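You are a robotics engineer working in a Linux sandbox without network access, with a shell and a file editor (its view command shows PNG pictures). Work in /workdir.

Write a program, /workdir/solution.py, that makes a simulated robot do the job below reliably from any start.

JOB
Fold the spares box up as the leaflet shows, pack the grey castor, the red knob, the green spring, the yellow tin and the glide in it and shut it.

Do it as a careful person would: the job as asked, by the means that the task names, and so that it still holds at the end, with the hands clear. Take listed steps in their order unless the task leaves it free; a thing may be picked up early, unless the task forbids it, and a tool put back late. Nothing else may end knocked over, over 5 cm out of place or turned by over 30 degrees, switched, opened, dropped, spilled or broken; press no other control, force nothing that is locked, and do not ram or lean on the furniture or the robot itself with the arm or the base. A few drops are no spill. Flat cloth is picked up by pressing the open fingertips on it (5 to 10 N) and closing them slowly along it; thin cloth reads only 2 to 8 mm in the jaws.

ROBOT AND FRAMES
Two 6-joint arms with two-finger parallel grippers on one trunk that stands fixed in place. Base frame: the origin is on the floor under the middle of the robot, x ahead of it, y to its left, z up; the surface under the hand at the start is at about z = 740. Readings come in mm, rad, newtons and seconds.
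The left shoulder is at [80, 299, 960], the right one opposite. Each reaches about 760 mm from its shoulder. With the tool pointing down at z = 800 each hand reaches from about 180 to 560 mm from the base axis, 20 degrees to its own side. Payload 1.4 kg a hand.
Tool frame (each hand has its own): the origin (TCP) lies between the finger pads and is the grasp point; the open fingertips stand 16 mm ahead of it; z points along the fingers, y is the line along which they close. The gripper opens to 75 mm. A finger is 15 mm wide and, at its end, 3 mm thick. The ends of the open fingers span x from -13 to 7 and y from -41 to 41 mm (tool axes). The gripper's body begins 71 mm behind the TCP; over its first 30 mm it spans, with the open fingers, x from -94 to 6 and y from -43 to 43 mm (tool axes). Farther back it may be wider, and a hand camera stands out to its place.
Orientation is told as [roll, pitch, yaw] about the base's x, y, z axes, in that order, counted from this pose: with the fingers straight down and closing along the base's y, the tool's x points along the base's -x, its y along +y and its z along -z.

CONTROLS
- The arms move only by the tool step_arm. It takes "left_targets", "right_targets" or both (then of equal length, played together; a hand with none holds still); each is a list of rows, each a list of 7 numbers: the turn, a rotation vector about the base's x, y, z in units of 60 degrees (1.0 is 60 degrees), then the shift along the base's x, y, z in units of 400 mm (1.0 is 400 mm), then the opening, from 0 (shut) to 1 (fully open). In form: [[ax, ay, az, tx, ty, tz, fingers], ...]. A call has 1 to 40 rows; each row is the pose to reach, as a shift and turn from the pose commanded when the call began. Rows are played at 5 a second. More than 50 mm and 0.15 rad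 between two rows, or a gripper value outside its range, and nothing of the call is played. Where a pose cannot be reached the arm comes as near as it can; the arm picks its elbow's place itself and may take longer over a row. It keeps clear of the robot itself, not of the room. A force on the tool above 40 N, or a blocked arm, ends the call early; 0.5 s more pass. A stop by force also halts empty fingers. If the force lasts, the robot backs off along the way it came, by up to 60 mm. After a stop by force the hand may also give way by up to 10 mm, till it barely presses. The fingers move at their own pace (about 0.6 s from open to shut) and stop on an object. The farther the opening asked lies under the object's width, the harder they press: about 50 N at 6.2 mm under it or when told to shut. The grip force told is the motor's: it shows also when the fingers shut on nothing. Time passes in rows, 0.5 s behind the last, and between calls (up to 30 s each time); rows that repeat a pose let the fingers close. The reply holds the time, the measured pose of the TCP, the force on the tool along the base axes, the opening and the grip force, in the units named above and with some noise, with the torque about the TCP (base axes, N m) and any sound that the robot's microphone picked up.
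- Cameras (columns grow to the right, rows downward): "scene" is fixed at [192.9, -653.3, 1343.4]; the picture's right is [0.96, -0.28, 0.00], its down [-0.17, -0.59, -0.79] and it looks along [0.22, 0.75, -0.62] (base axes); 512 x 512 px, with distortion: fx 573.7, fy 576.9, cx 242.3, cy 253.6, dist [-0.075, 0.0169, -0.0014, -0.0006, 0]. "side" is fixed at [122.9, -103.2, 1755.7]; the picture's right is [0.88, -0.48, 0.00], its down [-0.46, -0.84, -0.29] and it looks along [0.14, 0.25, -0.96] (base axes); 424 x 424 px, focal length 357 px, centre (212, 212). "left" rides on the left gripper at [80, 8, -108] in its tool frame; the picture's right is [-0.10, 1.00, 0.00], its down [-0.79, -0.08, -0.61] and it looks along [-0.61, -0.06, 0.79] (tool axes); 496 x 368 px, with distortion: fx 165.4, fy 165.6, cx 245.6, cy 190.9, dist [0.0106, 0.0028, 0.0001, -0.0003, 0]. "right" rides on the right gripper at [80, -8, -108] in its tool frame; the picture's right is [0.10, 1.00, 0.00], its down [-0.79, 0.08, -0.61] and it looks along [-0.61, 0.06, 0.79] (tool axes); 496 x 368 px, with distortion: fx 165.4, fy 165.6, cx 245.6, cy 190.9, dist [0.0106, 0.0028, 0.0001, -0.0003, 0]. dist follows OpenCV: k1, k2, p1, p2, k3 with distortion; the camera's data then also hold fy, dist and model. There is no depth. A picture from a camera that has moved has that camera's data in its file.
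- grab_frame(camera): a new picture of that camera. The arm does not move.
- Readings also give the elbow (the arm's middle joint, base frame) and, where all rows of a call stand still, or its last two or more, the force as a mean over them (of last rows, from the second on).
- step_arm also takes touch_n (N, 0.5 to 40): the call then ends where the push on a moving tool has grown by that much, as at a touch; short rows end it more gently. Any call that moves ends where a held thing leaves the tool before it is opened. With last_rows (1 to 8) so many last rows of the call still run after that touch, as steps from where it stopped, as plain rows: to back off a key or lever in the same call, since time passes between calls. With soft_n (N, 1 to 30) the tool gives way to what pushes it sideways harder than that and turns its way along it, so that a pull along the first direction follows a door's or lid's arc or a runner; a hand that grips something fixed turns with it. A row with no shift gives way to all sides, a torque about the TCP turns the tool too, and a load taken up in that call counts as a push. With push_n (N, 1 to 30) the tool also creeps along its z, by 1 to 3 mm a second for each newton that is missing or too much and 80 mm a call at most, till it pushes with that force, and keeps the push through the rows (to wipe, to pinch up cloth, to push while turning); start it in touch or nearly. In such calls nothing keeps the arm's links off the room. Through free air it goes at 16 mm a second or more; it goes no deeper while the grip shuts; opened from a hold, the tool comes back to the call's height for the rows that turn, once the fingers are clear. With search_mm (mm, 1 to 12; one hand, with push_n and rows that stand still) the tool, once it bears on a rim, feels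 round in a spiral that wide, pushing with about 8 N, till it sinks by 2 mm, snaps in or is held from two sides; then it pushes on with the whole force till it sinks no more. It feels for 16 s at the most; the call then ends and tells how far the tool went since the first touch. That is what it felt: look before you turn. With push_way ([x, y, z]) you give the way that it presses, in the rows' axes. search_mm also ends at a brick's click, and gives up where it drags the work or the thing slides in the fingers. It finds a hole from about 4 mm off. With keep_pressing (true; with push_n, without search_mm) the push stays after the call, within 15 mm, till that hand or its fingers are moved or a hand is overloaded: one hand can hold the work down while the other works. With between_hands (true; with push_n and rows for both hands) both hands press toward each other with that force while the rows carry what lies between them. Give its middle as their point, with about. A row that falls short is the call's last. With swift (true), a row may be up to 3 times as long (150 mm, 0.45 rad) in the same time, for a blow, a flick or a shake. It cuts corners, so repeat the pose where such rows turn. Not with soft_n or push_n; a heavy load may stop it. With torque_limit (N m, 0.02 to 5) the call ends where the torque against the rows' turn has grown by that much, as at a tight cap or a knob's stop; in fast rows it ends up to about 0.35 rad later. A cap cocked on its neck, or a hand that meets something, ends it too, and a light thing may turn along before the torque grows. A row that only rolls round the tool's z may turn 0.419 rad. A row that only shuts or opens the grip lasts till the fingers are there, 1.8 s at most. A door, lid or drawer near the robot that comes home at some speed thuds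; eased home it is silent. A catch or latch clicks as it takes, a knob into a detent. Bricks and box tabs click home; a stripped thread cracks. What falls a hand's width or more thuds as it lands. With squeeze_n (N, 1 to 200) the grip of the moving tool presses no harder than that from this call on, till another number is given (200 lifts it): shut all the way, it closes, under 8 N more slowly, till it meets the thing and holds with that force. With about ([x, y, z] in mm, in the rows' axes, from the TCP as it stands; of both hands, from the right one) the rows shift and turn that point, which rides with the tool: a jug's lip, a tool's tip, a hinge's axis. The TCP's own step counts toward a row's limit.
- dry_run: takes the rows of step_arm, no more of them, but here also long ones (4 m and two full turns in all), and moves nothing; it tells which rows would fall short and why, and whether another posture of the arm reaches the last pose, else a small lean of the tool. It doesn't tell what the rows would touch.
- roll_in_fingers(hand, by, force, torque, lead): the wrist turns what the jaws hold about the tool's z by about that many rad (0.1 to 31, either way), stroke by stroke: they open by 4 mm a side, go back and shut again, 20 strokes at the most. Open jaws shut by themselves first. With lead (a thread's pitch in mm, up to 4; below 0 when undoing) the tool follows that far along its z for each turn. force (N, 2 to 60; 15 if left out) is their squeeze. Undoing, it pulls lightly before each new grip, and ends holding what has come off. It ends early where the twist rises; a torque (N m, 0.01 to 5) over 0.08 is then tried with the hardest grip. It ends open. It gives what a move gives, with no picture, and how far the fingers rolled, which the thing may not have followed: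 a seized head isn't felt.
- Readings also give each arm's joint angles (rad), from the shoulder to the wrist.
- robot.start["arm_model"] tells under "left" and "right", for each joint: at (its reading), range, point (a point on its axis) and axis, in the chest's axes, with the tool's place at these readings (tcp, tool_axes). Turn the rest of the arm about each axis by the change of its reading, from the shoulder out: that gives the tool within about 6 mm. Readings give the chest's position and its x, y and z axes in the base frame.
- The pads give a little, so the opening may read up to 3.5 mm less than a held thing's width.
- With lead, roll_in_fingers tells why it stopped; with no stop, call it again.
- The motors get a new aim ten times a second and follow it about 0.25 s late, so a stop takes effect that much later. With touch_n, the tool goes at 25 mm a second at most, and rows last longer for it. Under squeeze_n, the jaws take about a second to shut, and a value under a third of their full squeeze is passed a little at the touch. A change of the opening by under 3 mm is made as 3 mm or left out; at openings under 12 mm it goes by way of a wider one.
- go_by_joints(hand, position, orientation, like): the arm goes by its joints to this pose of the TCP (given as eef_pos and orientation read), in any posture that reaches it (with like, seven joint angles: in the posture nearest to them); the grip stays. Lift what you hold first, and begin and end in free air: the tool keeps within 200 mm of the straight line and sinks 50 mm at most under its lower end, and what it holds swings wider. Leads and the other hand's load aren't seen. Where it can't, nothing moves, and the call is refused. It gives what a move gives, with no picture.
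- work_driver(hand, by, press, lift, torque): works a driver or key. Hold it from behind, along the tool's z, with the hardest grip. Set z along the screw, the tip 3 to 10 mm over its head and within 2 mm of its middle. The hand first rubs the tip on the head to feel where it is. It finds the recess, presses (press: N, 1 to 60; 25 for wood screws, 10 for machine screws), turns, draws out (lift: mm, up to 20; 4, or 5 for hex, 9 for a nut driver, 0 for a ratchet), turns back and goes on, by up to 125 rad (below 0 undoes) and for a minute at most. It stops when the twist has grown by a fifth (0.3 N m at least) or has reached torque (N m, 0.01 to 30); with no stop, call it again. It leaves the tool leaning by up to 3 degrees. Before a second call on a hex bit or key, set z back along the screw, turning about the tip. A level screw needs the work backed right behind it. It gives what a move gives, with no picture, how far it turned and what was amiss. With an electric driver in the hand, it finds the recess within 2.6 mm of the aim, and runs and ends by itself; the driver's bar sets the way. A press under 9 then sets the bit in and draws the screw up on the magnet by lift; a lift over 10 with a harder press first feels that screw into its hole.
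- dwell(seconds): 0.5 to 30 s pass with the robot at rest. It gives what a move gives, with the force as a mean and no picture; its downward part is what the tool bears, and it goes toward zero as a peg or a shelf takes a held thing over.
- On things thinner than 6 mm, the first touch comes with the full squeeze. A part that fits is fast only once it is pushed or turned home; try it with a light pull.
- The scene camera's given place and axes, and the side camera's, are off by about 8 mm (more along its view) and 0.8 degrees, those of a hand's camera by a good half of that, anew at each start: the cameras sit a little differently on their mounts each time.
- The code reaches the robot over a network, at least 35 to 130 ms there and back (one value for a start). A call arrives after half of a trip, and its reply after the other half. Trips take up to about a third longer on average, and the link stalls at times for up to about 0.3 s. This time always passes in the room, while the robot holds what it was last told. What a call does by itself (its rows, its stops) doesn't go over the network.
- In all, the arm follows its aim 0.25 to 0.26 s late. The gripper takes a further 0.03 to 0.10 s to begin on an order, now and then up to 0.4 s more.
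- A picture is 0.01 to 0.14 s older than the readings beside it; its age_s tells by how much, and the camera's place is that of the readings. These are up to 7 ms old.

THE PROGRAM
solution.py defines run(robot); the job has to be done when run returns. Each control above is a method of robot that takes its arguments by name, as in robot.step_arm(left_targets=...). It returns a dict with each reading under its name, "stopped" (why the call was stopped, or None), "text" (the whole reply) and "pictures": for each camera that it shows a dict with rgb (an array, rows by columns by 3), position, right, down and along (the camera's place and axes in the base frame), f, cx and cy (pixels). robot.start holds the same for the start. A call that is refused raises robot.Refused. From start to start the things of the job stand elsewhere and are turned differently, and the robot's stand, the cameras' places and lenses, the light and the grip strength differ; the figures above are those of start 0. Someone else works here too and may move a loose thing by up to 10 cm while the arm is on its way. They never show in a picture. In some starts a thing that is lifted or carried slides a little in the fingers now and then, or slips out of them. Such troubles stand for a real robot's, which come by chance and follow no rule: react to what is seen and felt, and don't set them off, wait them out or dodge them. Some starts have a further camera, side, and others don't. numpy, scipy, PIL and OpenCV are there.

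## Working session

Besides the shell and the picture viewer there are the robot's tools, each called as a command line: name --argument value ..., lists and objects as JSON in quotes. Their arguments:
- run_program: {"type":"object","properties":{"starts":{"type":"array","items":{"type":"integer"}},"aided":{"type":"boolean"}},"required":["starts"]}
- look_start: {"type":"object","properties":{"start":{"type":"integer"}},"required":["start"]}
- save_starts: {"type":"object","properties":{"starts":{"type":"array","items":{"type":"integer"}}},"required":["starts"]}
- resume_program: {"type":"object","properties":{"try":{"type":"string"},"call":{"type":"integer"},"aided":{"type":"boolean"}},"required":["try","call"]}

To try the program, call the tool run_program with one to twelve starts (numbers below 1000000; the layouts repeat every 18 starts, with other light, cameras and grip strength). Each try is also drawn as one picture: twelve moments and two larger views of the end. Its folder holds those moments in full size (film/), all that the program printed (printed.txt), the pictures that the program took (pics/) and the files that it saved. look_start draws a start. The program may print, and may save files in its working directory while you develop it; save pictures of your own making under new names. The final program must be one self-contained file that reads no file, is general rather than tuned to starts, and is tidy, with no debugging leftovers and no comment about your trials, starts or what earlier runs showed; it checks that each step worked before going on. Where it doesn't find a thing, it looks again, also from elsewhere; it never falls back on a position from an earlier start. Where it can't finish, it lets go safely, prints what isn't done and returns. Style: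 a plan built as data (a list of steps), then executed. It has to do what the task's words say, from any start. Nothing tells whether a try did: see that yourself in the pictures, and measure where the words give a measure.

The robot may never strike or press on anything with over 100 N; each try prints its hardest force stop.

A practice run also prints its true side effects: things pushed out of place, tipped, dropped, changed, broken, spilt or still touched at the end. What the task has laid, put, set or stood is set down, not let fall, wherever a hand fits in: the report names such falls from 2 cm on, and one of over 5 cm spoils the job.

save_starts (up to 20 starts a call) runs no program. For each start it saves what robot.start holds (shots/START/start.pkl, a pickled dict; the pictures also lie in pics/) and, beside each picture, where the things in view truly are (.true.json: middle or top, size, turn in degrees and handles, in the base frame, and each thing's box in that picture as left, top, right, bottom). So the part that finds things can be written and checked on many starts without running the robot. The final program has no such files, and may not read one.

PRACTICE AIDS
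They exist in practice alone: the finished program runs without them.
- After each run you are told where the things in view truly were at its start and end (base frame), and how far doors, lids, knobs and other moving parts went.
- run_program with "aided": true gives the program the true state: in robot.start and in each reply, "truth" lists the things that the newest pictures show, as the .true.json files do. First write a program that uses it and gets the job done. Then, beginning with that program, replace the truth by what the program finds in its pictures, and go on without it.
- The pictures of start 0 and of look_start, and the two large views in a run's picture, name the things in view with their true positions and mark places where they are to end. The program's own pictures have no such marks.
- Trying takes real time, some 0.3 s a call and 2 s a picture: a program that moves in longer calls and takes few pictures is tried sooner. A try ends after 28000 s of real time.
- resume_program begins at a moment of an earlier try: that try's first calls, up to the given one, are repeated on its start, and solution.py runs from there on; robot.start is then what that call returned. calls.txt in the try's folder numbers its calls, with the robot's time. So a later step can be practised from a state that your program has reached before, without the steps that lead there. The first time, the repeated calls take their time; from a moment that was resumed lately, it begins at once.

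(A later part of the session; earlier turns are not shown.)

```bash
cd /workdir; cat src/h_job.py
```

```text
from g_lid import *
# ---------------------------------------------------------------- the job


@contextlib.contextmanager
def despite(what):
    """Tell of a trouble in this block, and go on."""
    try:
        yield
    except Exception as trouble:
        print(f'{what}: {trouble}')


def guesses(angles):
    return [dict(zip(angles, row)) for row in grid(*angles.values())]


class Job(Lidder):
    """The steps of the plan. Each does the next thing that its goal still needs and says whether the goal is met."""

    doubts = in_the_way = ()
    surveyed = False
    squeezes = 0  # of the front wall, since it was last seen open

    def angle(self, name):
        return self.belief.folds()[name]

    def short_of(self, names, least):
        return sorted((name for name in names if self.angle(name) < least), key=lambda name: self.angle(name) < 7)

    def check(self):
        self.inspect(self.doubts)

    def find_things(self):
        self.survey()
        self.surveyed = True
        return True

    def stand_up(self, names, over, least):
        """Fold flaps so far over that they spring back to at least this angle."""
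        def strokes(job, name):
            cost = job.choose(job.cracking(name))[0] if job.angle(name) < 7 else 0
            job.belief.expect_folds({name: max(job.angle(name), 14)}, 1)
            if cost == np.inf:
                return cost
            return cost / 2 + job.choose(job.folding_over(name, over), job.holding_for(name))[0]

        if self.short_of(names, least):
            name = self.pick(self.short_of(names, least), strokes, 2.9)
            rest, ears = self.angle(name), [ear for ear in EARS if PANELS[ear].parent == name]
            angle = min(max(over, rest + 78), 172)
            self.doubts = [guesses({name: np.arange(0, 42 if rest < 7 else rest_after(angle) + 9, 5)}),
                           *[guesses({ear: range(-45, 1, 5)}) for ear in ears]]
            if rest < 7:
                self.crack(name)
            else:
                self.fold_over(name, angle)
            self.check()
        return not self.short_of(names, least)

    def loosen_front(self):
        """Tip the front's free edge off the table while there is room for that."""
        self.make_room(lambda job: job.choose(job.cracking('inner'))[0], 1.5)
        self.doubts = [[{'top': a, 'inner': a * 0.6} for a in range(0, 20, 2)]]
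        self.crack('inner')
        self.check()
        return self.angle('top') + self.angle('inner') / 2 > 4

    def ear_turn(self, name):
        """The cost of turning an ear in, in one go or two, and how far to turn it first."""
        rest, hold = self.angle(name), self.holding_anywhere()
        best = self.choose(self.turning_ear(name, 162), hold)[0] - 0.5, 162
        for first in (90, 130, 55) if best[0] > 2.4 and rest < 15 else ():
            cost = self.choose(self.turning_ear(name, first), hold)[0]
            if cost < best[0]:
                self.belief.x[Belief.FOLDS[CREASES.index(name)]] = rest_after(first)
                best = min(best, (max(cost, self.choose(self.turning_ear(name, 162), hold)[0]), first))
                self.belief.x[Belief.FOLDS[CREASES.index(name)]] = rest
        return best

    def turn_ears_in(self, names):
        if self.short_of(names, 80):
            name = self.pick(self.short_of(names, 80), lambda job, name: job.ear_turn(name)[0], 2.9)
            self.doubts = [guesses({name: range(-45, 94, 8)})]
            self.turn_ear(name, self.ear_turn(name)[1])
        return not self.short_of(names, 80)

    def build_front(self):
        self.make_room(lambda job: job.choose(job.rolling_front(), job.holding_base())[0], 2.4)
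        self.doubts = [[dict(zip(FRONT, (front, *bends))) for front in range(0, 60, 8)
                        for bends in ((8, 5), (22, 8), (36, 14), (46, 32), (68, 32), (55, 64))]
                       + [dict.fromkeys(FRONT, 90)]]
        if not self.rolled():
            self.clicks = self.squeezes = 0
        if self.clicks or self.roll_front():
            for along in (0, -50, 50):
                self.press_top(along, -71)
                if self.clicks:
                    break
        self.check()
        self.squeezes += 1
        if self.rolled() and self.squeezes > 3 and not self.clicks:
            print('The front wall stays rolled in, but its tabs were not heard to click.')
        return self.rolled() and (self.clicks > 0 or self.squeezes > 3)

    def lid_work(self):
        """The cost of the hardest stroke that is still to be made with the lid."""
        costs = []
        if self.angle('back') + self.angle('lid') < 14:
            costs.append(self.choose(self.lifting_lid(), self.tray_hold())[0])
            self.belief.expect_folds({'back': 20}, 1)
        if self.angle('back') < 35 and sum(costs) < np.inf:
            costs.append(self.choose(self.swinging_lid(22, 28), self.tray_hold())[0])
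            self.belief.expect_folds({'back': 44, 'lid': 6}, 1)
        if sum(costs) < np.inf:
            costs.append(self.choose(self.lid_swing(), self.wall_hold())[0])
        return max(costs)

    def stand_back(self):
        if not self.turn_ears_in(self.in_the_way):
            return False
        self.make_room(Job.lid_work, 3)
        before, self.doubts = self.angle('back'), [guesses({'back': range(0, 70, 5), 'lid': range(0, 43, 7)})]
        if before + self.angle('lid') < 14:
            self.lift_lid()
        elif before < 35:
            self.raise_back()
        self.check()
        if self.angle('back') < min(before + 8, 35):  # an ear that has swung out blocks the wall
            self.in_the_way = BACK_EARS
            self.belief.expect_folds(dict.fromkeys(BACK_EARS, 78), 1)
        return self.angle('back') > 35

    def put_in(self, name):
        self.doubts = ()
        if not self.handled and not self.under_lid(name):
            self.pack(name)
        if self.handled:
            self.find_again()
        if self.under_lid(name):
            self.packed.append(name)
        return name in self.packed

    def close_up(self):
        self.doubts = [guesses({'back': range(0, 91, 10), 'lid': range(0, 61, 10), 'flap': (25, 55)})
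                       + guesses({'back': [90], 'lid': (72, 79, 86), 'flap': [95]})]
        if self.angle('back') + self.angle('lid') < 160:
            self.make_room(Job.lid_work, 3.5)
            self.shut_lid()
            self.check()
        if self.angle('back') + self.angle('lid') > 160:
            self.press_top(0, -45)
            self.check()
        return self.angle('back') + self.angle('lid') > 174

    def let_go(self):
        """Set down what is carried, take the hands off the work and draw them back."""
        for arm in self.arms:
            arm.rows = []
        for arm in self.arms:
            if arm.load and arm.width > 4:
                with despite('putting back'):
                    self.travel(arm, shift(0, 0, 60) @ arm.load.pose).go(arm.load.pose, step=8).wait(2)
                    self.play()
            arm.load, arm.bulk = None, 0.0
            arm.go(arm.pose()).wait(3, min(arm.width + 20, OPEN) if arm.width > 1 else 0)
        with despite('opening the hands'):
            self.play(squeeze_n=UNLIMITED)
        for arm in 2 * sorted(self.arms, key=lambda arm: -arm.plan[2, 3]):
            with despite('backing off'):
                self.back_off(arm)
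        for arm in 2 * sorted(self.arms, key=lambda arm: arm.side * arm.plan[1, 3]):
            with despite('drawing back'):
                self.park(arm)

    def back_off(self, arm):
        """A short move, upwards if it can, that gains most room from the work and the other arm."""
        ways = grid((-30, 0, 30), (-30, 0, 30), (0, 20, 45))
        q = arm.joints(rigid(p=ways * np.linspace(0.25, 1, 4)[:, None, None]) @ arm.plan)
        room = np.array([self.clearances(arm, each, arm.width) for each in q])
        cost = np.exp(-np.clip(room, -4, 3)).sum((0, 2)) + np.linalg.norm(ways - 20 * UP, axis=1) / 200
        arm.go(rigid(p=ways[cost.argmin()]) @ arm.plan, step=10)
        self.play()

    def recover(self):
        """After a trouble: hands off, and a fresh look at the box and the spares."""
        for arm in self.arms:
            if gap(arm.plan, arm.home)[0] > 25:
                arm.mishaps.append(arm.q)
        self.let_go()
        if self.surveyed:
            self.belief.loosen(6)
            self.check()
        if self.handled:
            self.find_again()

    def find_again(self):
        """Look for the spare that was last handled or missed; the walls may hide one that was let go in the box."""
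        spare, boxed = self.spares[self.handled], self.in_box(self.handled)
        before, lenses = spare.pose, self.views(self.FIRST_VIEWS)
        self.fit(lenses)
        if self.seek([self.handled], lenses) and not boxed:
            raise Trouble(f'the {self.handled} is not found')
        if boxed and gap(before, spare.pose)[0] < 20:
            spare.pose = before
        self.handled = None


@dataclass
class Step:
    what: str
    action: callable
    arguments: tuple = ()
    tries: int = 5


PLAN = [Step('find the blank and the spares', Job.find_things),
        Step('fold the side walls up', Job.stand_up, (SIDES, 152, 84), 12),
        Step('lift the edge of the front', Job.loosen_front),
        Step('turn the four ears in', Job.turn_ears_in, (EARS,), 14),
        Step('raise the front and roll the inner wall in till its tabs click', Job.build_front, tries=9),
        Step('fold the wings up', Job.stand_up, (WINGS, 168, 87), 12),
        Step('fold the flap up', Job.stand_up, (('flap',), 108, 48), 7),
        Step('raise the back wall', Job.stand_back, tries=10),
        Step('pack the grey castor', Job.put_in, ('grey castor',), 7),
        Step('pack the red knob', Job.put_in, ('red knob',), 7),
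        Step('pack the green spring', Job.put_in, ('green spring',), 7),
        Step('pack the yellow tin', Job.put_in, ('yellow tin',), 7),
        Step('pack the glide', Job.put_in, ('glide',), 7),
        Step('shut the lid', Job.close_up)]


def perform(job, step):
    """Work at a step until its goal is met; says whether it was."""
    for _ in range(step.tries):
        try:
            if step.action(job, *step.arguments):
                return True
        except Exception as trouble:
            print(f'{step.what}: {trouble}')
            with despite('looking again'):
                job.recover()
    return False


def run(robot):
    job = Job(robot)
    for number, step in enumerate(PLAN):
        if not perform(job, step):
            print('Not done: ' + '; '.join(step.what for step in PLAN[number:]))
            break
    job.let_go()
```

```bash
cd /workdir; cat src/g_lid.py; cat src/d_plan.py
```

```text
from f_fold import *
# ---------------------------------------------------------------- the lid

SPAN = 72  # opening with which one finger bears on the lid and the other reaches behind the back wall


class Lidder(Folder):
    def lifting_lid(self):
        """A wing is pinched and led up, so that the lid no longer lies on the table."""
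        def moves(arm, options):
            number, along, flip, lean, slip = options.T
            s, folds, box = 1 - 2 * number, self.belief.folds(), self.belief.box()

            def move(back, lid, opening=3, height=0, up=0, **more):
                bent = {'back': back, 'lid': lid}
                frames, tilt = panel_frames(folds | bent), lean - slip * (back + lid)
                pose = box @ self.pinch(WINGS, (number, s * along, flip, s * tilt), 26 + height, bent)
                return Move(pose, opening, up * (box @ frames['lid'])[:3, 2], folds=bent, touches=WINGS,
                            grip=3 * (opening == 3), **more)

            rest = rest_after(52)
            return [move(0, 0, 34, 50, cost=abs(lean + 30) / 40 + slip), move(0, 0, 34, step=12), move(0, 0, pause=3),
                    move(14, 8, up=2), move(33, 11, up=2.5), move(52, 12, up=2.5, pause=8),
                    move(rest, 1), move(rest, 1, 30, pause=2), move(rest, 1, 30, 50)]

        return Stroke(grid((0, 1), (190, 205, 220), (-1, 1), (-40, -30, -20, -10), (0, 0.25, 0.5)), moves)

    def tray_hold(self):
        return self.holding((-50, -25, 0, 25, 50), (-30, -10, 15), lambda work: (0, 15), leans=(0, 28, 38))

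    def lift_lid(self):
        arm, moves, holder = self.begin(self.lifting_lid(), self.tray_hold())
        self.follow(arm, moves[1:3], holder)
        self.play(squeeze_n=10)
        self.note('wing', arm)
        self.follow(arm, moves[3:6], holder)
        self.play()
        self.note('*lifted', arm)
        self.follow(arm, moves[6:-1], holder)
        self.play()
        self.follow(arm, moves[-1:], holder)
        self.play(squeeze_n=UNLIMITED)
        self.end(holder)
        self.belief.expect_folds({'back': rest_after(52), 'lid': 1}, 5)

    def on_lid(self, R, along, back, lid, deepest=80, share=1.0, span=0):
        """The foremost finger bears on the lid from behind, the nearer its crease the farther it has come over."""
        overlap, yields = np.interp(back + lid, [70, 115], [28, deepest]), 'back' if back < 89 else 'lid'
        move = self.pushing('back', 'lid', {'back': back, 'lid': lid}, R, along, yields, overlap, share)
        behind = np.sign(move.pose[..., :3, 1] @ self.hinge('back')[:3, 0]) * span / 2
        return replace(move, pose=move.pose @ shift(0, behind, 0), opening=span, at=vec(0, -behind, TIP[2]),
                       touches=('back', 'lid', 'flap'), step=20)

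    def swinging_lid(self, last, deepest, span=0):
        """The lid is pushed until the back wall stands, and on until the lid's crease is at `last`."""
        folds = self.belief.folds()
        start, upright = np.array([folds['back'], folds['lid']]), np.array([90, min(last, 22 + folds['lid'])])
        path = [*np.linspace(start, upright, 7), *np.linspace(upright, (90, last), 3)[1:]]

        def moves(arm, options):
            along, R, away = options.T[0], hand(*options.T[1:]), self.hinge('back')[:3, 0]
            pushes = [self.on_lid(R, along, *angles, deepest, span=span) for angles in path]
            cost = abs(along) / 100 + abs(options.T[3]) / 80 + (overhang(R) + 25) ** 2 / 2000
            return [clear(pushes[0], 40 * away + 55 * UP, cost=cost), clear(pushes[0], 34 * away, step=15),
                    replace(pushes[0], step=5), *pushes[1:]]

        if span:
            return Stroke(grid((-30, 0, 30), (-90, 90), [-42], (-20, -10, 0, 10, 20)), moves)
        options = grid((-30, 0, 30), range(-90, 91, 30), (-42, -30, -18), (-20, 0, 20))
        return Stroke(options[overhang(hand(*options.T[1:])) < 5], moves)

    def raise_back(self):
        arm, moves, holder = self.begin(self.swinging_lid(22, 28), self.tray_hold())
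        self.follow(arm, moves[1:], holder)
        arm.wait(8)
        self.play()
        self.note('*back up', arm)
        easing = [replace(move, force=move.force * u) for move, u in zip(moves[-3:4:-1], (0.6, 0.3, 0, 0))]
        self.follow(arm, easing, holder)
        arm.go(rigid(p=20 * self.hinge('back')[:3, 0] + 60 * UP) @ arm.plan)
        self.play()
        self.end(holder)
        self.belief.expect_folds({'back': 44, 'lid': 6}, 6)

    def tucking(self, lid):
        """The fingertips fold the flap under the lid, which stands at this angle, and lead it down into the box."""
        rest, reach = min(self.belief.folds()['flap'], 60), 28

        def moves(arm, options):
            along, R, box = options.T[0], hand(*options.T[1:]), self.belief.box()

            def move(lid, flap, more=(0, 0, 0)):
                folds = {'back': 90, 'lid': lid, 'flap': flap}
                F, hinge = (panel_frames(folds)[name] @ crease_frame(name) for name in ('flap', 'lid'))
                point, inward = apply(F, [reach, 0, -HALF]), F[:3, 2]
                tip = point + vec(along, 0, 0) - stands_out(R, inward)[..., None] * inward
                way = hinge[:3, 3] - point  # a push straight at the lid's crease leaves the lid where it is
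                force = way * (0.3 + 0.35 * crease_moment('flap', flap, rest) / reach) / (way @ inward) + more
                return Move(box @ place(R, tip), 0, box[:3, :3] @ force, folds=folds, touches=('flap', 'lid'), step=7)

            def beside(move, y, z, **more):
                return clear(move, box[:3, :3] @ [0, y, z], step=16, **more)

            first, last = move(lid, rest), move(76, 114, (0, 1, -2))
            cost = abs(along) / 60 + abs(options.T[2]) / 60
            return [beside(first, -34, 28, cost=cost), beside(first, -10, 20), first,
                    *[move(lid, flap) for flap in (80, 100, 114, 114, 114)], move(69, 114, (0, 1, -2)), last,
                    beside(last, -26, 14), beside(last, -45, 50)]

        return Stroke(grid((-30, 0, 30), range(-135, 181, 45), (-15, 0, 15), (32, 42)), moves)

    def steer(self, paths, extra):
        """Play the arms' moves one by one; a hand that has stayed behind adds to its `extra` push.

        The first hand's rear finger keeps the box from sliding away under the push of the second hand.
        """
        for moves in zip(*paths.values()):
            ways = [move.force / (np.linalg.norm(move.force) + 1e-6) for move in moves]
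            first, *rest = [replace(move, force=capped(move.force + extra[arm] * way, 19))
                            for arm, move, way in zip(paths, moves, ways)]
            brace = sum(move.force for move in rest) * np.array([-0.8, -0.8, 0])
            lever = times(first.pose[:3, :3], first.at * [0, -2, 0])
            first = replace(first, force=first.force + brace, torque=np.cross(lever, brace))
            for arm, move in zip(paths, [first, *rest]):
                self.follow(arm, [move])
            self.play()
            for arm, move, way in zip(paths, moves, ways):
                extra[arm] += 0.7 * max(way @ arm.lag() - 1.5, 0) / max(way @ arm.softness(arm.plan, arm.at) @ way, 0.8)
                self.note('#' * (arm is list(paths)[0]) + f'steer {[round(v) for k, v in move.folds.items() if k in ("lid", "flap")]}', arm)

    def lid_under(self, arm, move):
        """The angle of the lid, told by how far the finger on it is from where this move has it."""
        hinge = self.belief.box() @ panel_frames(move.folds)['lid'] @ crease_frame('lid')
        here, there = (apply(inverse(hinge) @ pose, move.at) for pose in (arm.pose(), move.pose))
        return move.folds['lid'] + np.degrees((here[2] - there[2]) / there[0])

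    def flap_is_in(self, arm, lid):
        """Look whether the flap of the nearly shut lid is behind the front wall, or sticks out over it."""
        self.belief.expect_folds({'lid': lid, 'flap': 58}, 4)
        for pose in self.telling_views(arm, ['flap'])[:1]:
            self.travel(arm, pose, 0).wait(2)
            self.play()
        return self.likeliest([self.picture(arm)], [{'flap': 180 - lid}])['flap'] > 60

    def wall_hold(self):
        return self.holding((-40, 0, 40), (-71,), lambda work: (0, -71), on_wall=True, leans=(32, 42))

    def lid_swing(self):
        """The swing that begins the shutting; a lid that is bent is pushed near its crease, lest its wings catch."""
        rest = self.belief.folds()['lid']
        return self.swinging_lid(max(38, rest + 8), 80 if rest < 25 else 120, SPAN)

    def shut_lid(self):
        """One hand brings the lid down while the other tucks its flap in behind the front wall."""
        arm, moves, tucker = self.begin(self.lid_swing(), self.wall_hold())
        local = inverse(self.hinge('back')) @ moves[0].pose
        R, along = local[:3, :3], apply(local, TIP)[1]
        near, hold, half, down, low, shut = (
            self.on_lid(spin(1, rad(min(56 - lid, 0))) @ R, along, 90, lid, 93 - 0.2 * lid, share, SPAN)
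            for lid, share in ((50, 0.5), (58, 0.5), (69, 1.2), (76, 1.2), (82, 1.2), (92, 1.6)))
        self.follow(arm, moves[1:], tucker)
        self.play()
        self.end(tucker, 0)
        self.belief.expect_folds(moves[-1].folds, 4)
        option = self.chosen(self.tucking(60), arms=[tucker])[1]
        for _ in range(3):
            extra = {arm: 0.0, tucker: 0.0}
            self.travel(tucker, self.tucking(60).moves(tucker, option)[0].pose)
            self.play()
            self.steer({arm: [near, hold, hold]}, extra)
            _, above, *tuck, off, away = self.tucking(self.lid_under(arm, hold) + 2).moves(tucker, option)
            self.follow(tucker, [above])
            self.steer({arm: [hold] * (len(tuck) - 2) + [half, down], tucker: tuck}, extra)
            self.follow(tucker, [off, away])
            self.steer({arm: [low, low]}, extra)
            lid = self.lid_under(arm, low)
            if self.flap_is_in(tucker, lid) and lid > 76:
                break
        self.steer({arm: [shut] * 3}, extra)
        arm.rise(70)
        self.play()
        self.end(None)
        self.belief.expect_folds({'back': 88, 'lid': 92, 'flap': 85}, 3)
from c_sight import *
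# ---------------------------------------------------------------- choosing and making moves

SHELF = np.array([[1, 0, 0, 170], [0, 1, 0, 436], [0, -1, 0, 436], [0, 0, 1, 853], [0, 0, -1, -790.0]])
SHOULDER = 62  # radius of an arm's foot on the shelf
UNLIMITED = 200
SHORT_ROW = re.compile(r'(left|right) hand out of reach[^:]*: row (\d+)(?:.*?short by ([\d.]+) mm and ([\d.]+) rad)?')


@dataclass
class Move:
    """A waypoint of a stroke. Pose, push and point hold one entry for each option of the stroke."""
    pose: np.ndarray
    opening: float = 0.0
    force: np.ndarray = (0.0, 0.0, 0.0)
    torque: np.ndarray = (0.0, 0.0, 0.0)
    at: np.ndarray = (0.0, 0.0, 16.0)
    folds: dict = field(default_factory=dict)   # creases that the stroke has bent by then
    touches: tuple = ()                         # panels or spares that the pads may touch
    box: np.ndarray = None                      # where the stroke has dragged the box by then
    grip: float = 0.0                           # how far under `opening` the jaws are asked to go
    step: float = 30.0
    pause: int = 0
    cost: np.ndarray = 0.0                      # how little each option is liked

    def push(self):
        return np.concatenate(np.broadcast_arrays(self.force, self.torque), -1).astype(float)


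@dataclass
class Stroke:
    """The ways to do one thing: rows of options, and an arm's moves for such rows."""
    options: np.ndarray
    moves: callable
    mismatch: callable = None  # of a hold: how badly each row suits the working hand's option


def penalty(margin):
    return np.where(margin > 0, np.exp(-np.maximum(margin, 0)), np.inf)


def arm_gap(one, many):
    """Least distance of one arm's beads from each set of the other's."""
    one, many = (np.float32(points - [350, 0, 850]) for points in (one, many))
    square = (many * many).sum(-1)[..., None] + (one * one).sum(-1) - 2 * many @ one.T
    return (np.sqrt(np.maximum(square, 0)) - np.float32(RADII[:, None] + RADII)).min((1, 2))


class Hands:
    """Both arms, what is known of the table, and moves that keep clear of it."""

    def __init__(self, robot):
        self.robot, self.belief = robot, Belief()
        self.arms = [Arm(name, robot.start, self.belief.x[Belief.ARM[name]]) for name in ('left', 'right')]
        self.gains = {arm: white_balance(robot.start['pictures'][arm.name]) for arm in self.arms}
        self.spares, self.packed, self.obstacles, self.clicks = {}, [], [], 0
        self.sights = {arm: Lens(robot.start['pictures'][arm.name], 1, arm) for arm in self.arms}
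        for arm, lens in self.sights.items():
            lens.pose = arm.plan @ MOUNT[arm.name]
            lens.hide(self.shapes(arm, arm.q, 0)[0], RADII, SHELF)
            self.belief.see_fingertips(lens)

    def other(self, arm):
        return self.arms[arm is self.arms[0]]

    def call(self, control, **arguments):
        return getattr(self.robot, control)(**arguments)

    def play(self, **options):
        """Play the queued rows of both arms together, and go on past harmless hitches."""
        hitches = 0
        while any(arm.rows for arm in self.arms):
            trouble, harm = self.play_some(options)
            hitches += harm
            if hitches >= 1:
                for arm in self.arms:
                    arm.restart()
                raise Trouble(f'a move was cut short: {trouble}')

    def play_some(self, options):
        """One call of step_arm; returns what cut it short, if anything did, and how bad that is, from 0 to 1."""
        busy = [arm for arm in self.arms if arm.rows]
        for arm in busy:
            arm.rows[:1] = [(T, arm.rows[0][1]) for T in rows_to(arm.aim, arm.rows[0][0])]
        count = max(len(arm.rows) for arm in busy)
        targets = {arm.name + '_targets': arm.wait(count - len(arm.rows)).targets() for arm in busy}
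        try:
            reply = self.call('step_arm', **targets, **options)
        except self.robot.Refused as refusal:
            return refusal, 1
        self.clicks += reply['text'].count('click')
        stop, shorts = reply['stopped'] or '', SHORT_ROW.findall(reply['text'])
        last = min(count, 40, *map(int, re.findall(r'in row (\d+)', stop)), *[int(short[1]) for short in shorts])
        shorts = {name: (float(mm or 30), float(angle or 0.1)) for name, _, mm, angle in shorts}
        for arm in self.arms:
            arm.read(reply)
            if stop:
                arm.aim, arm.rows = arm.told, arm.wait(1).rows[last - 1 if arm in busy else 0:]
            elif arm in busy:
                arm.played(last, shorts.get(arm.name, (0, 0)))
            if stop or arm.name in shorts:
                arm.settled = 0
        if stop:
            return stop, 0.25 if 'left the tool' in stop and not any(arm.load for arm in self.arms) else 1
        return 'out of reach', sum(0.05 + mm / 100 + angle for mm, angle in shorts.values())

    def level(self):
        """Let the arm with fewer queued rows wait for the other."""
        for arm in self.arms:
            arm.wait(max(len(self.other(arm).rows) - len(arm.rows), 0))

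    def picture(self, arm):
        reply = self.call('grab_frame', camera=arm.name)
        self.clicks += reply['text'].count('click')
        lens = Lens(reply['pictures'][arm.name], self.gains[arm], arm)
        arm.told = lens.pose @ inverse(MOUNT[arm.name])
        arm.settle()
        lens.bent = arm.bent_joints()
        if arm.width > OPEN - 1:
            self.belief.see_fingertips(lens)
        lens.pose = self.belief.camera(lens, self.belief.x)
        bodies = [self.shapes(each, each.joints(each.pose()), each.width)[0] for each in self.arms]
        lens.hide(np.vstack(bodies), np.tile(RADII, 2), SHELF)
        return lens

    def adopt(self, lenses, share, belief, poses, least=0.45):
        """Take over a fit if it found enough of the card's outline; says whether it did."""
        if share >= least:
            self.belief = belief
            for lens, pose in zip(lenses, poses):
                lens.pose = pose
            for arm in self.arms:
                arm.calibration = belief.x[Belief.ARM[arm.name]]
        return share >= least

    def fit(self, lenses):
        return self.adopt(lenses, *self.belief.fitted(lenses))

    def look(self, arm):
        """Correct the belief by a picture; only an outline that is nowhere near it is a trouble."""
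        lens = self.picture(arm)
        fit = self.belief.fitted([lens])
        if not self.adopt([lens], *fit) and fit[0] < 0.3:
            raise Trouble('the box is not where it was')

    def shapes(self, arm, q, opening, push=np.zeros(6), at=TIP):
        """Beads of the arm as it stands, beads as its controller sees it, and the room left to its joints.

        A posture in which something has gone wrong counts as tight, so that the next try takes another.
        """
        aim, foot = arm.aim_joints(q, push, at), arm.foot(arm.calibration)
        driven = joints_of(arm.side, foot @ chain(arm.side, aim + arm.calibration[:6])[2])
        room = [joint_room(aim), joint_room(driven),
                *[0.01 + 0.4 * np.linalg.norm(q - bad, axis=-1) for bad in arm.mishaps]]
        return apply(foot, arm_beads(arm.side, q, opening)), arm_beads(arm.side, aim, opening), np.min(room, 0)

    def margins(self, shapes, folds={}, touches=(), box=None, bulk=0.0):
        """Clearances, each in units of what is comfortable; `bulk` is how far a load stands out from the fingertips."""
        real, aimed, room = shapes
        tips, pads = np.zeros((2, len(RADII)), np.float32)
        tips[TIP_BEADS] = pads[PAD_BEADS] = 999
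        radii = RADII + bulk * (tips > 0)
        card, things = np.full((2,) + real.shape[:-1], 999, np.float32)
        local = np.float32(apply(inverse(self.belief.box() if box is None else box), real))
        for name, frame in panel_frames(self.belief.folds() | folds).items():
            card = np.minimum(card, card_distance(local, name, frame) + pads * (name in touches))
        for name, spare in self.spares.items():
            if spare.pose is not None:
                things = np.minimum(things, spare.distance(real) + pads * (name in touches))
        for planes in self.obstacles:
            things = np.minimum(things, (solid_distance(real, planes) - RADII - 6) / 2 + RADII)
        body = np.minimum(solid_distance(real, SHELF), solid_distance(aimed, SHELF))
        shoulders = np.hypot(aimed[..., 0] - 66, abs(aimed[..., 1]) - 300) - SHOULDER
        body[..., :HAND] = np.minimum(body, shoulders)[..., :HAND]
        clearances = [(card - 1, 5), (things - 1, 5), (real[..., 2] - TABLE + tips * (bulk == 0), 3), (body - 2, 5)]
        return np.stack([room / 0.06] + [(d - radii).min(-1) / unit for d, unit in clearances], -1)

    def rate(self, arm, moves):
        """The options of a stroke that can be made: their numbers, their costs and their beads at each move."""
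        count = max(len(move.pose) for move in moves)
        joints = [np.broadcast_to(arm.joints(move.pose), (count, 6)) for move in moves]
        keep = np.flatnonzero(joint_room(np.array(joints)).min(0) > -0.05)
        cost, shapes = np.zeros((len(keep), 5)), []
        for move, q in zip(moves, joints):
            if not len(keep):
                break
            push, at = np.broadcast_to(move.push(), (count, 6)), np.broadcast_to(move.at, (count, 3))
            shape = self.shapes(arm, q[keep], move.opening, push[keep], at[keep])
            cost = np.maximum(cost, penalty(self.margins(shape, move.folds, move.touches, move.box)))
            good = np.isfinite(cost).all(1)
            keep, cost, shapes = keep[good], cost[good], [s[:, good] for s in shapes + [np.array(shape[:2])]]
        return keep, cost.sum(1) + np.broadcast_to(sum(move.cost for move in moves), count)[keep], np.array(shapes)

    def present(self, arm):
        return self.shapes(arm, arm.q, arm.width, arm.push, arm.at)

    def choose(self, stroke, hold=None, arms=None):
        """The least cost of a stroke, its arm and option, and the other arm's option for holding meanwhile."""
        best, choice = np.inf, None
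        for arm in arms or self.arms:
            moves = stroke.moves(arm, stroke.options)
            keep, cost, shapes = self.rate(arm, moves)
            if not len(keep):
                continue
            if hold is None:
                if arms and self.other(arm).push.any():
                    beside = self.present(self.other(arm))
                    apart = np.min([arm_gap(beside[k], shape[k]) for shape in shapes for k in (0, 1)], 0)
                    cost += penalty((apart - 5) / 8)
                if cost.min() < best:
                    best, choice = cost.min(), (arm, stroke.options[keep[cost.argmin()]], None)
                continue
            holding = hold.moves(self.other(arm), hold.options)
            holding += [replace(holding[-1], folds=move.folds, cost=0) for move in moves if move.folds]
            held, held_cost, held_shapes = self.rate(self.other(arm), holding)
            for i in np.argsort(cost)[:200 * bool(len(held))]:
                total = cost[i] + held_cost + hold.mismatch(hold.options[held], stroke.options[keep[i]])
                crowding = np.zeros(len(held))
                for shape in shapes[::-1, :, i]:
                    for k in (0, 1):
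                        j = np.flatnonzero(total + crowding < best)
                        apart = arm_gap(shape[k], held_shapes[-1, k, j])
                        crowding[j] = np.maximum(crowding[j], penalty((apart - 5) / 8))
                j = np.argmin(total + crowding)
                if total[j] + crowding[j] < best:
                    best, choice = total[j] + crowding[j], (arm, stroke.options[keep[i]], hold.options[held[j]])
        return best, choice

    def clearances(self, arm, q, opening):
        """The margins of an arm in free air, and last its margin from the other arm."""
        other = self.other(arm)
        beside, shapes = self.present(other), self.shapes(arm, q, opening)
        apart = np.minimum(arm_gap(beside[0], shapes[0]), arm_gap(beside[1], shapes[1]))
        return np.c_[self.margins(shapes, bulk=arm.bulk), (apart - (5 if other.push.any() else 25)) / 8]

    def route(self, arm, goal, opening):
        """The legs, in joint angles, of a free way to a pose, or None; the opening changes after the first leg."""
        margins = functools.partial(self.clearances, arm)

        def toll(q, room):
            height = chain(arm.side, q)[2][:, 2, 3] - TABLE
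            return 0.1 + np.exp(-np.clip(room / 3, -2, None)).sum(1) + height / 500 * (arm.load is not None)

        start, end = arm.joints(np.array([arm.plan, goal]))
        first, last = margins(start[None], arm.width)[0], margins(end[None], opening)[0]
        allowed = np.minimum(0, np.minimum(first, np.r_[last[:-1], 0]) - 0.3)
        spread = grid((230, 330, 450), np.array([0, 130, 260, 400]) * arm.side, (830, 900, 970))
        hops, ends = shift([0, 0, 0, -60], np.array([0, 0, 80, 0]) * arm.side, [45, 110, 30, 30]), (arm.plan, goal)
        vias = [[arm.home], *[place(T[:3, :3], spread) for T in ends], *[hops @ T for T in ends]]
        vias = np.vstack([(start + end) / 2, arm.joints(np.vstack(vias))])
        nodes = np.vstack([start, end, vias[(margins(vias, opening) >= allowed).all(1)]])
        rows = np.ceil(np.max(abs(nodes[:, None] - nodes) / [0.06, 0.07, 0.09, 0.11, 0.11, 0.13], -1) + 1e-6)
        tolls = toll(nodes, margins(nodes, opening))
        cost, legs = rows * np.minimum(tolls[:, None], tolls) + 0.2, {}
        cost[0, 1] = np.inf
        while True:
            before, way = dijkstra(cost, indices=0, return_predecessors=True)[1], [1]
            if before[1] < 0:
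                return None
            while way[0]:
                way.insert(0, before[way[0]])
            if all(leg in legs for leg in zip(way, way[1:])):
                return [legs[leg] for leg in zip(way, way[1:])]
            for i, j in zip(way, way[1:]):
                if (i, j) not in legs:
                    legs[i, j] = q = np.linspace(nodes[i], nodes[j], int(rows[i, j]) + 1)[1:]
                    room = margins(q, opening if i else arm.width)
                    cost[i, j] = toll(q, room).sum() + 0.2 if (room >= allowed).all() else np.inf

    def travel(self, arm, goal, opening=None, ask=True):
        """Queue a move through free air; the other arm makes way if it has to."""
        opening, other = arm.opening if opening is None else opening, self.other(arm)
        legs = self.route(arm, goal, opening)
        if legs is None and ask and not other.push.any():
            self.travel(other, other.home, ask=False)
            self.play()
            legs = self.route(arm, goal, opening)
        if legs is None:
            raise Trouble(f'no free way for the {arm.name} arm')
        arm.swing(legs[0])
        arm.opening = opening
        return arm.swing(np.vstack(legs[1:]))

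    def park(self, arm):
        if gap(arm.plan, arm.home)[0] > 25:
            self.travel(arm, arm.home)
            self.play()

    def follow(self, arm, moves, holder=None):
        """Queue a stroke; the hand that holds the work leans against its sideways push."""
        for move in moves:
            arm.go(move.pose, move.push(), max(move.opening - move.grip, 0), np.array(move.at), move.step)
            arm.wait(move.pause)
            if holder:
                holder.wait(max(0, len(arm.rows) - len(holder.rows) - 1))
                holder.go(holder.plan, np.r_[-0.45 * move.push()[:2], holder.push[2]])
```

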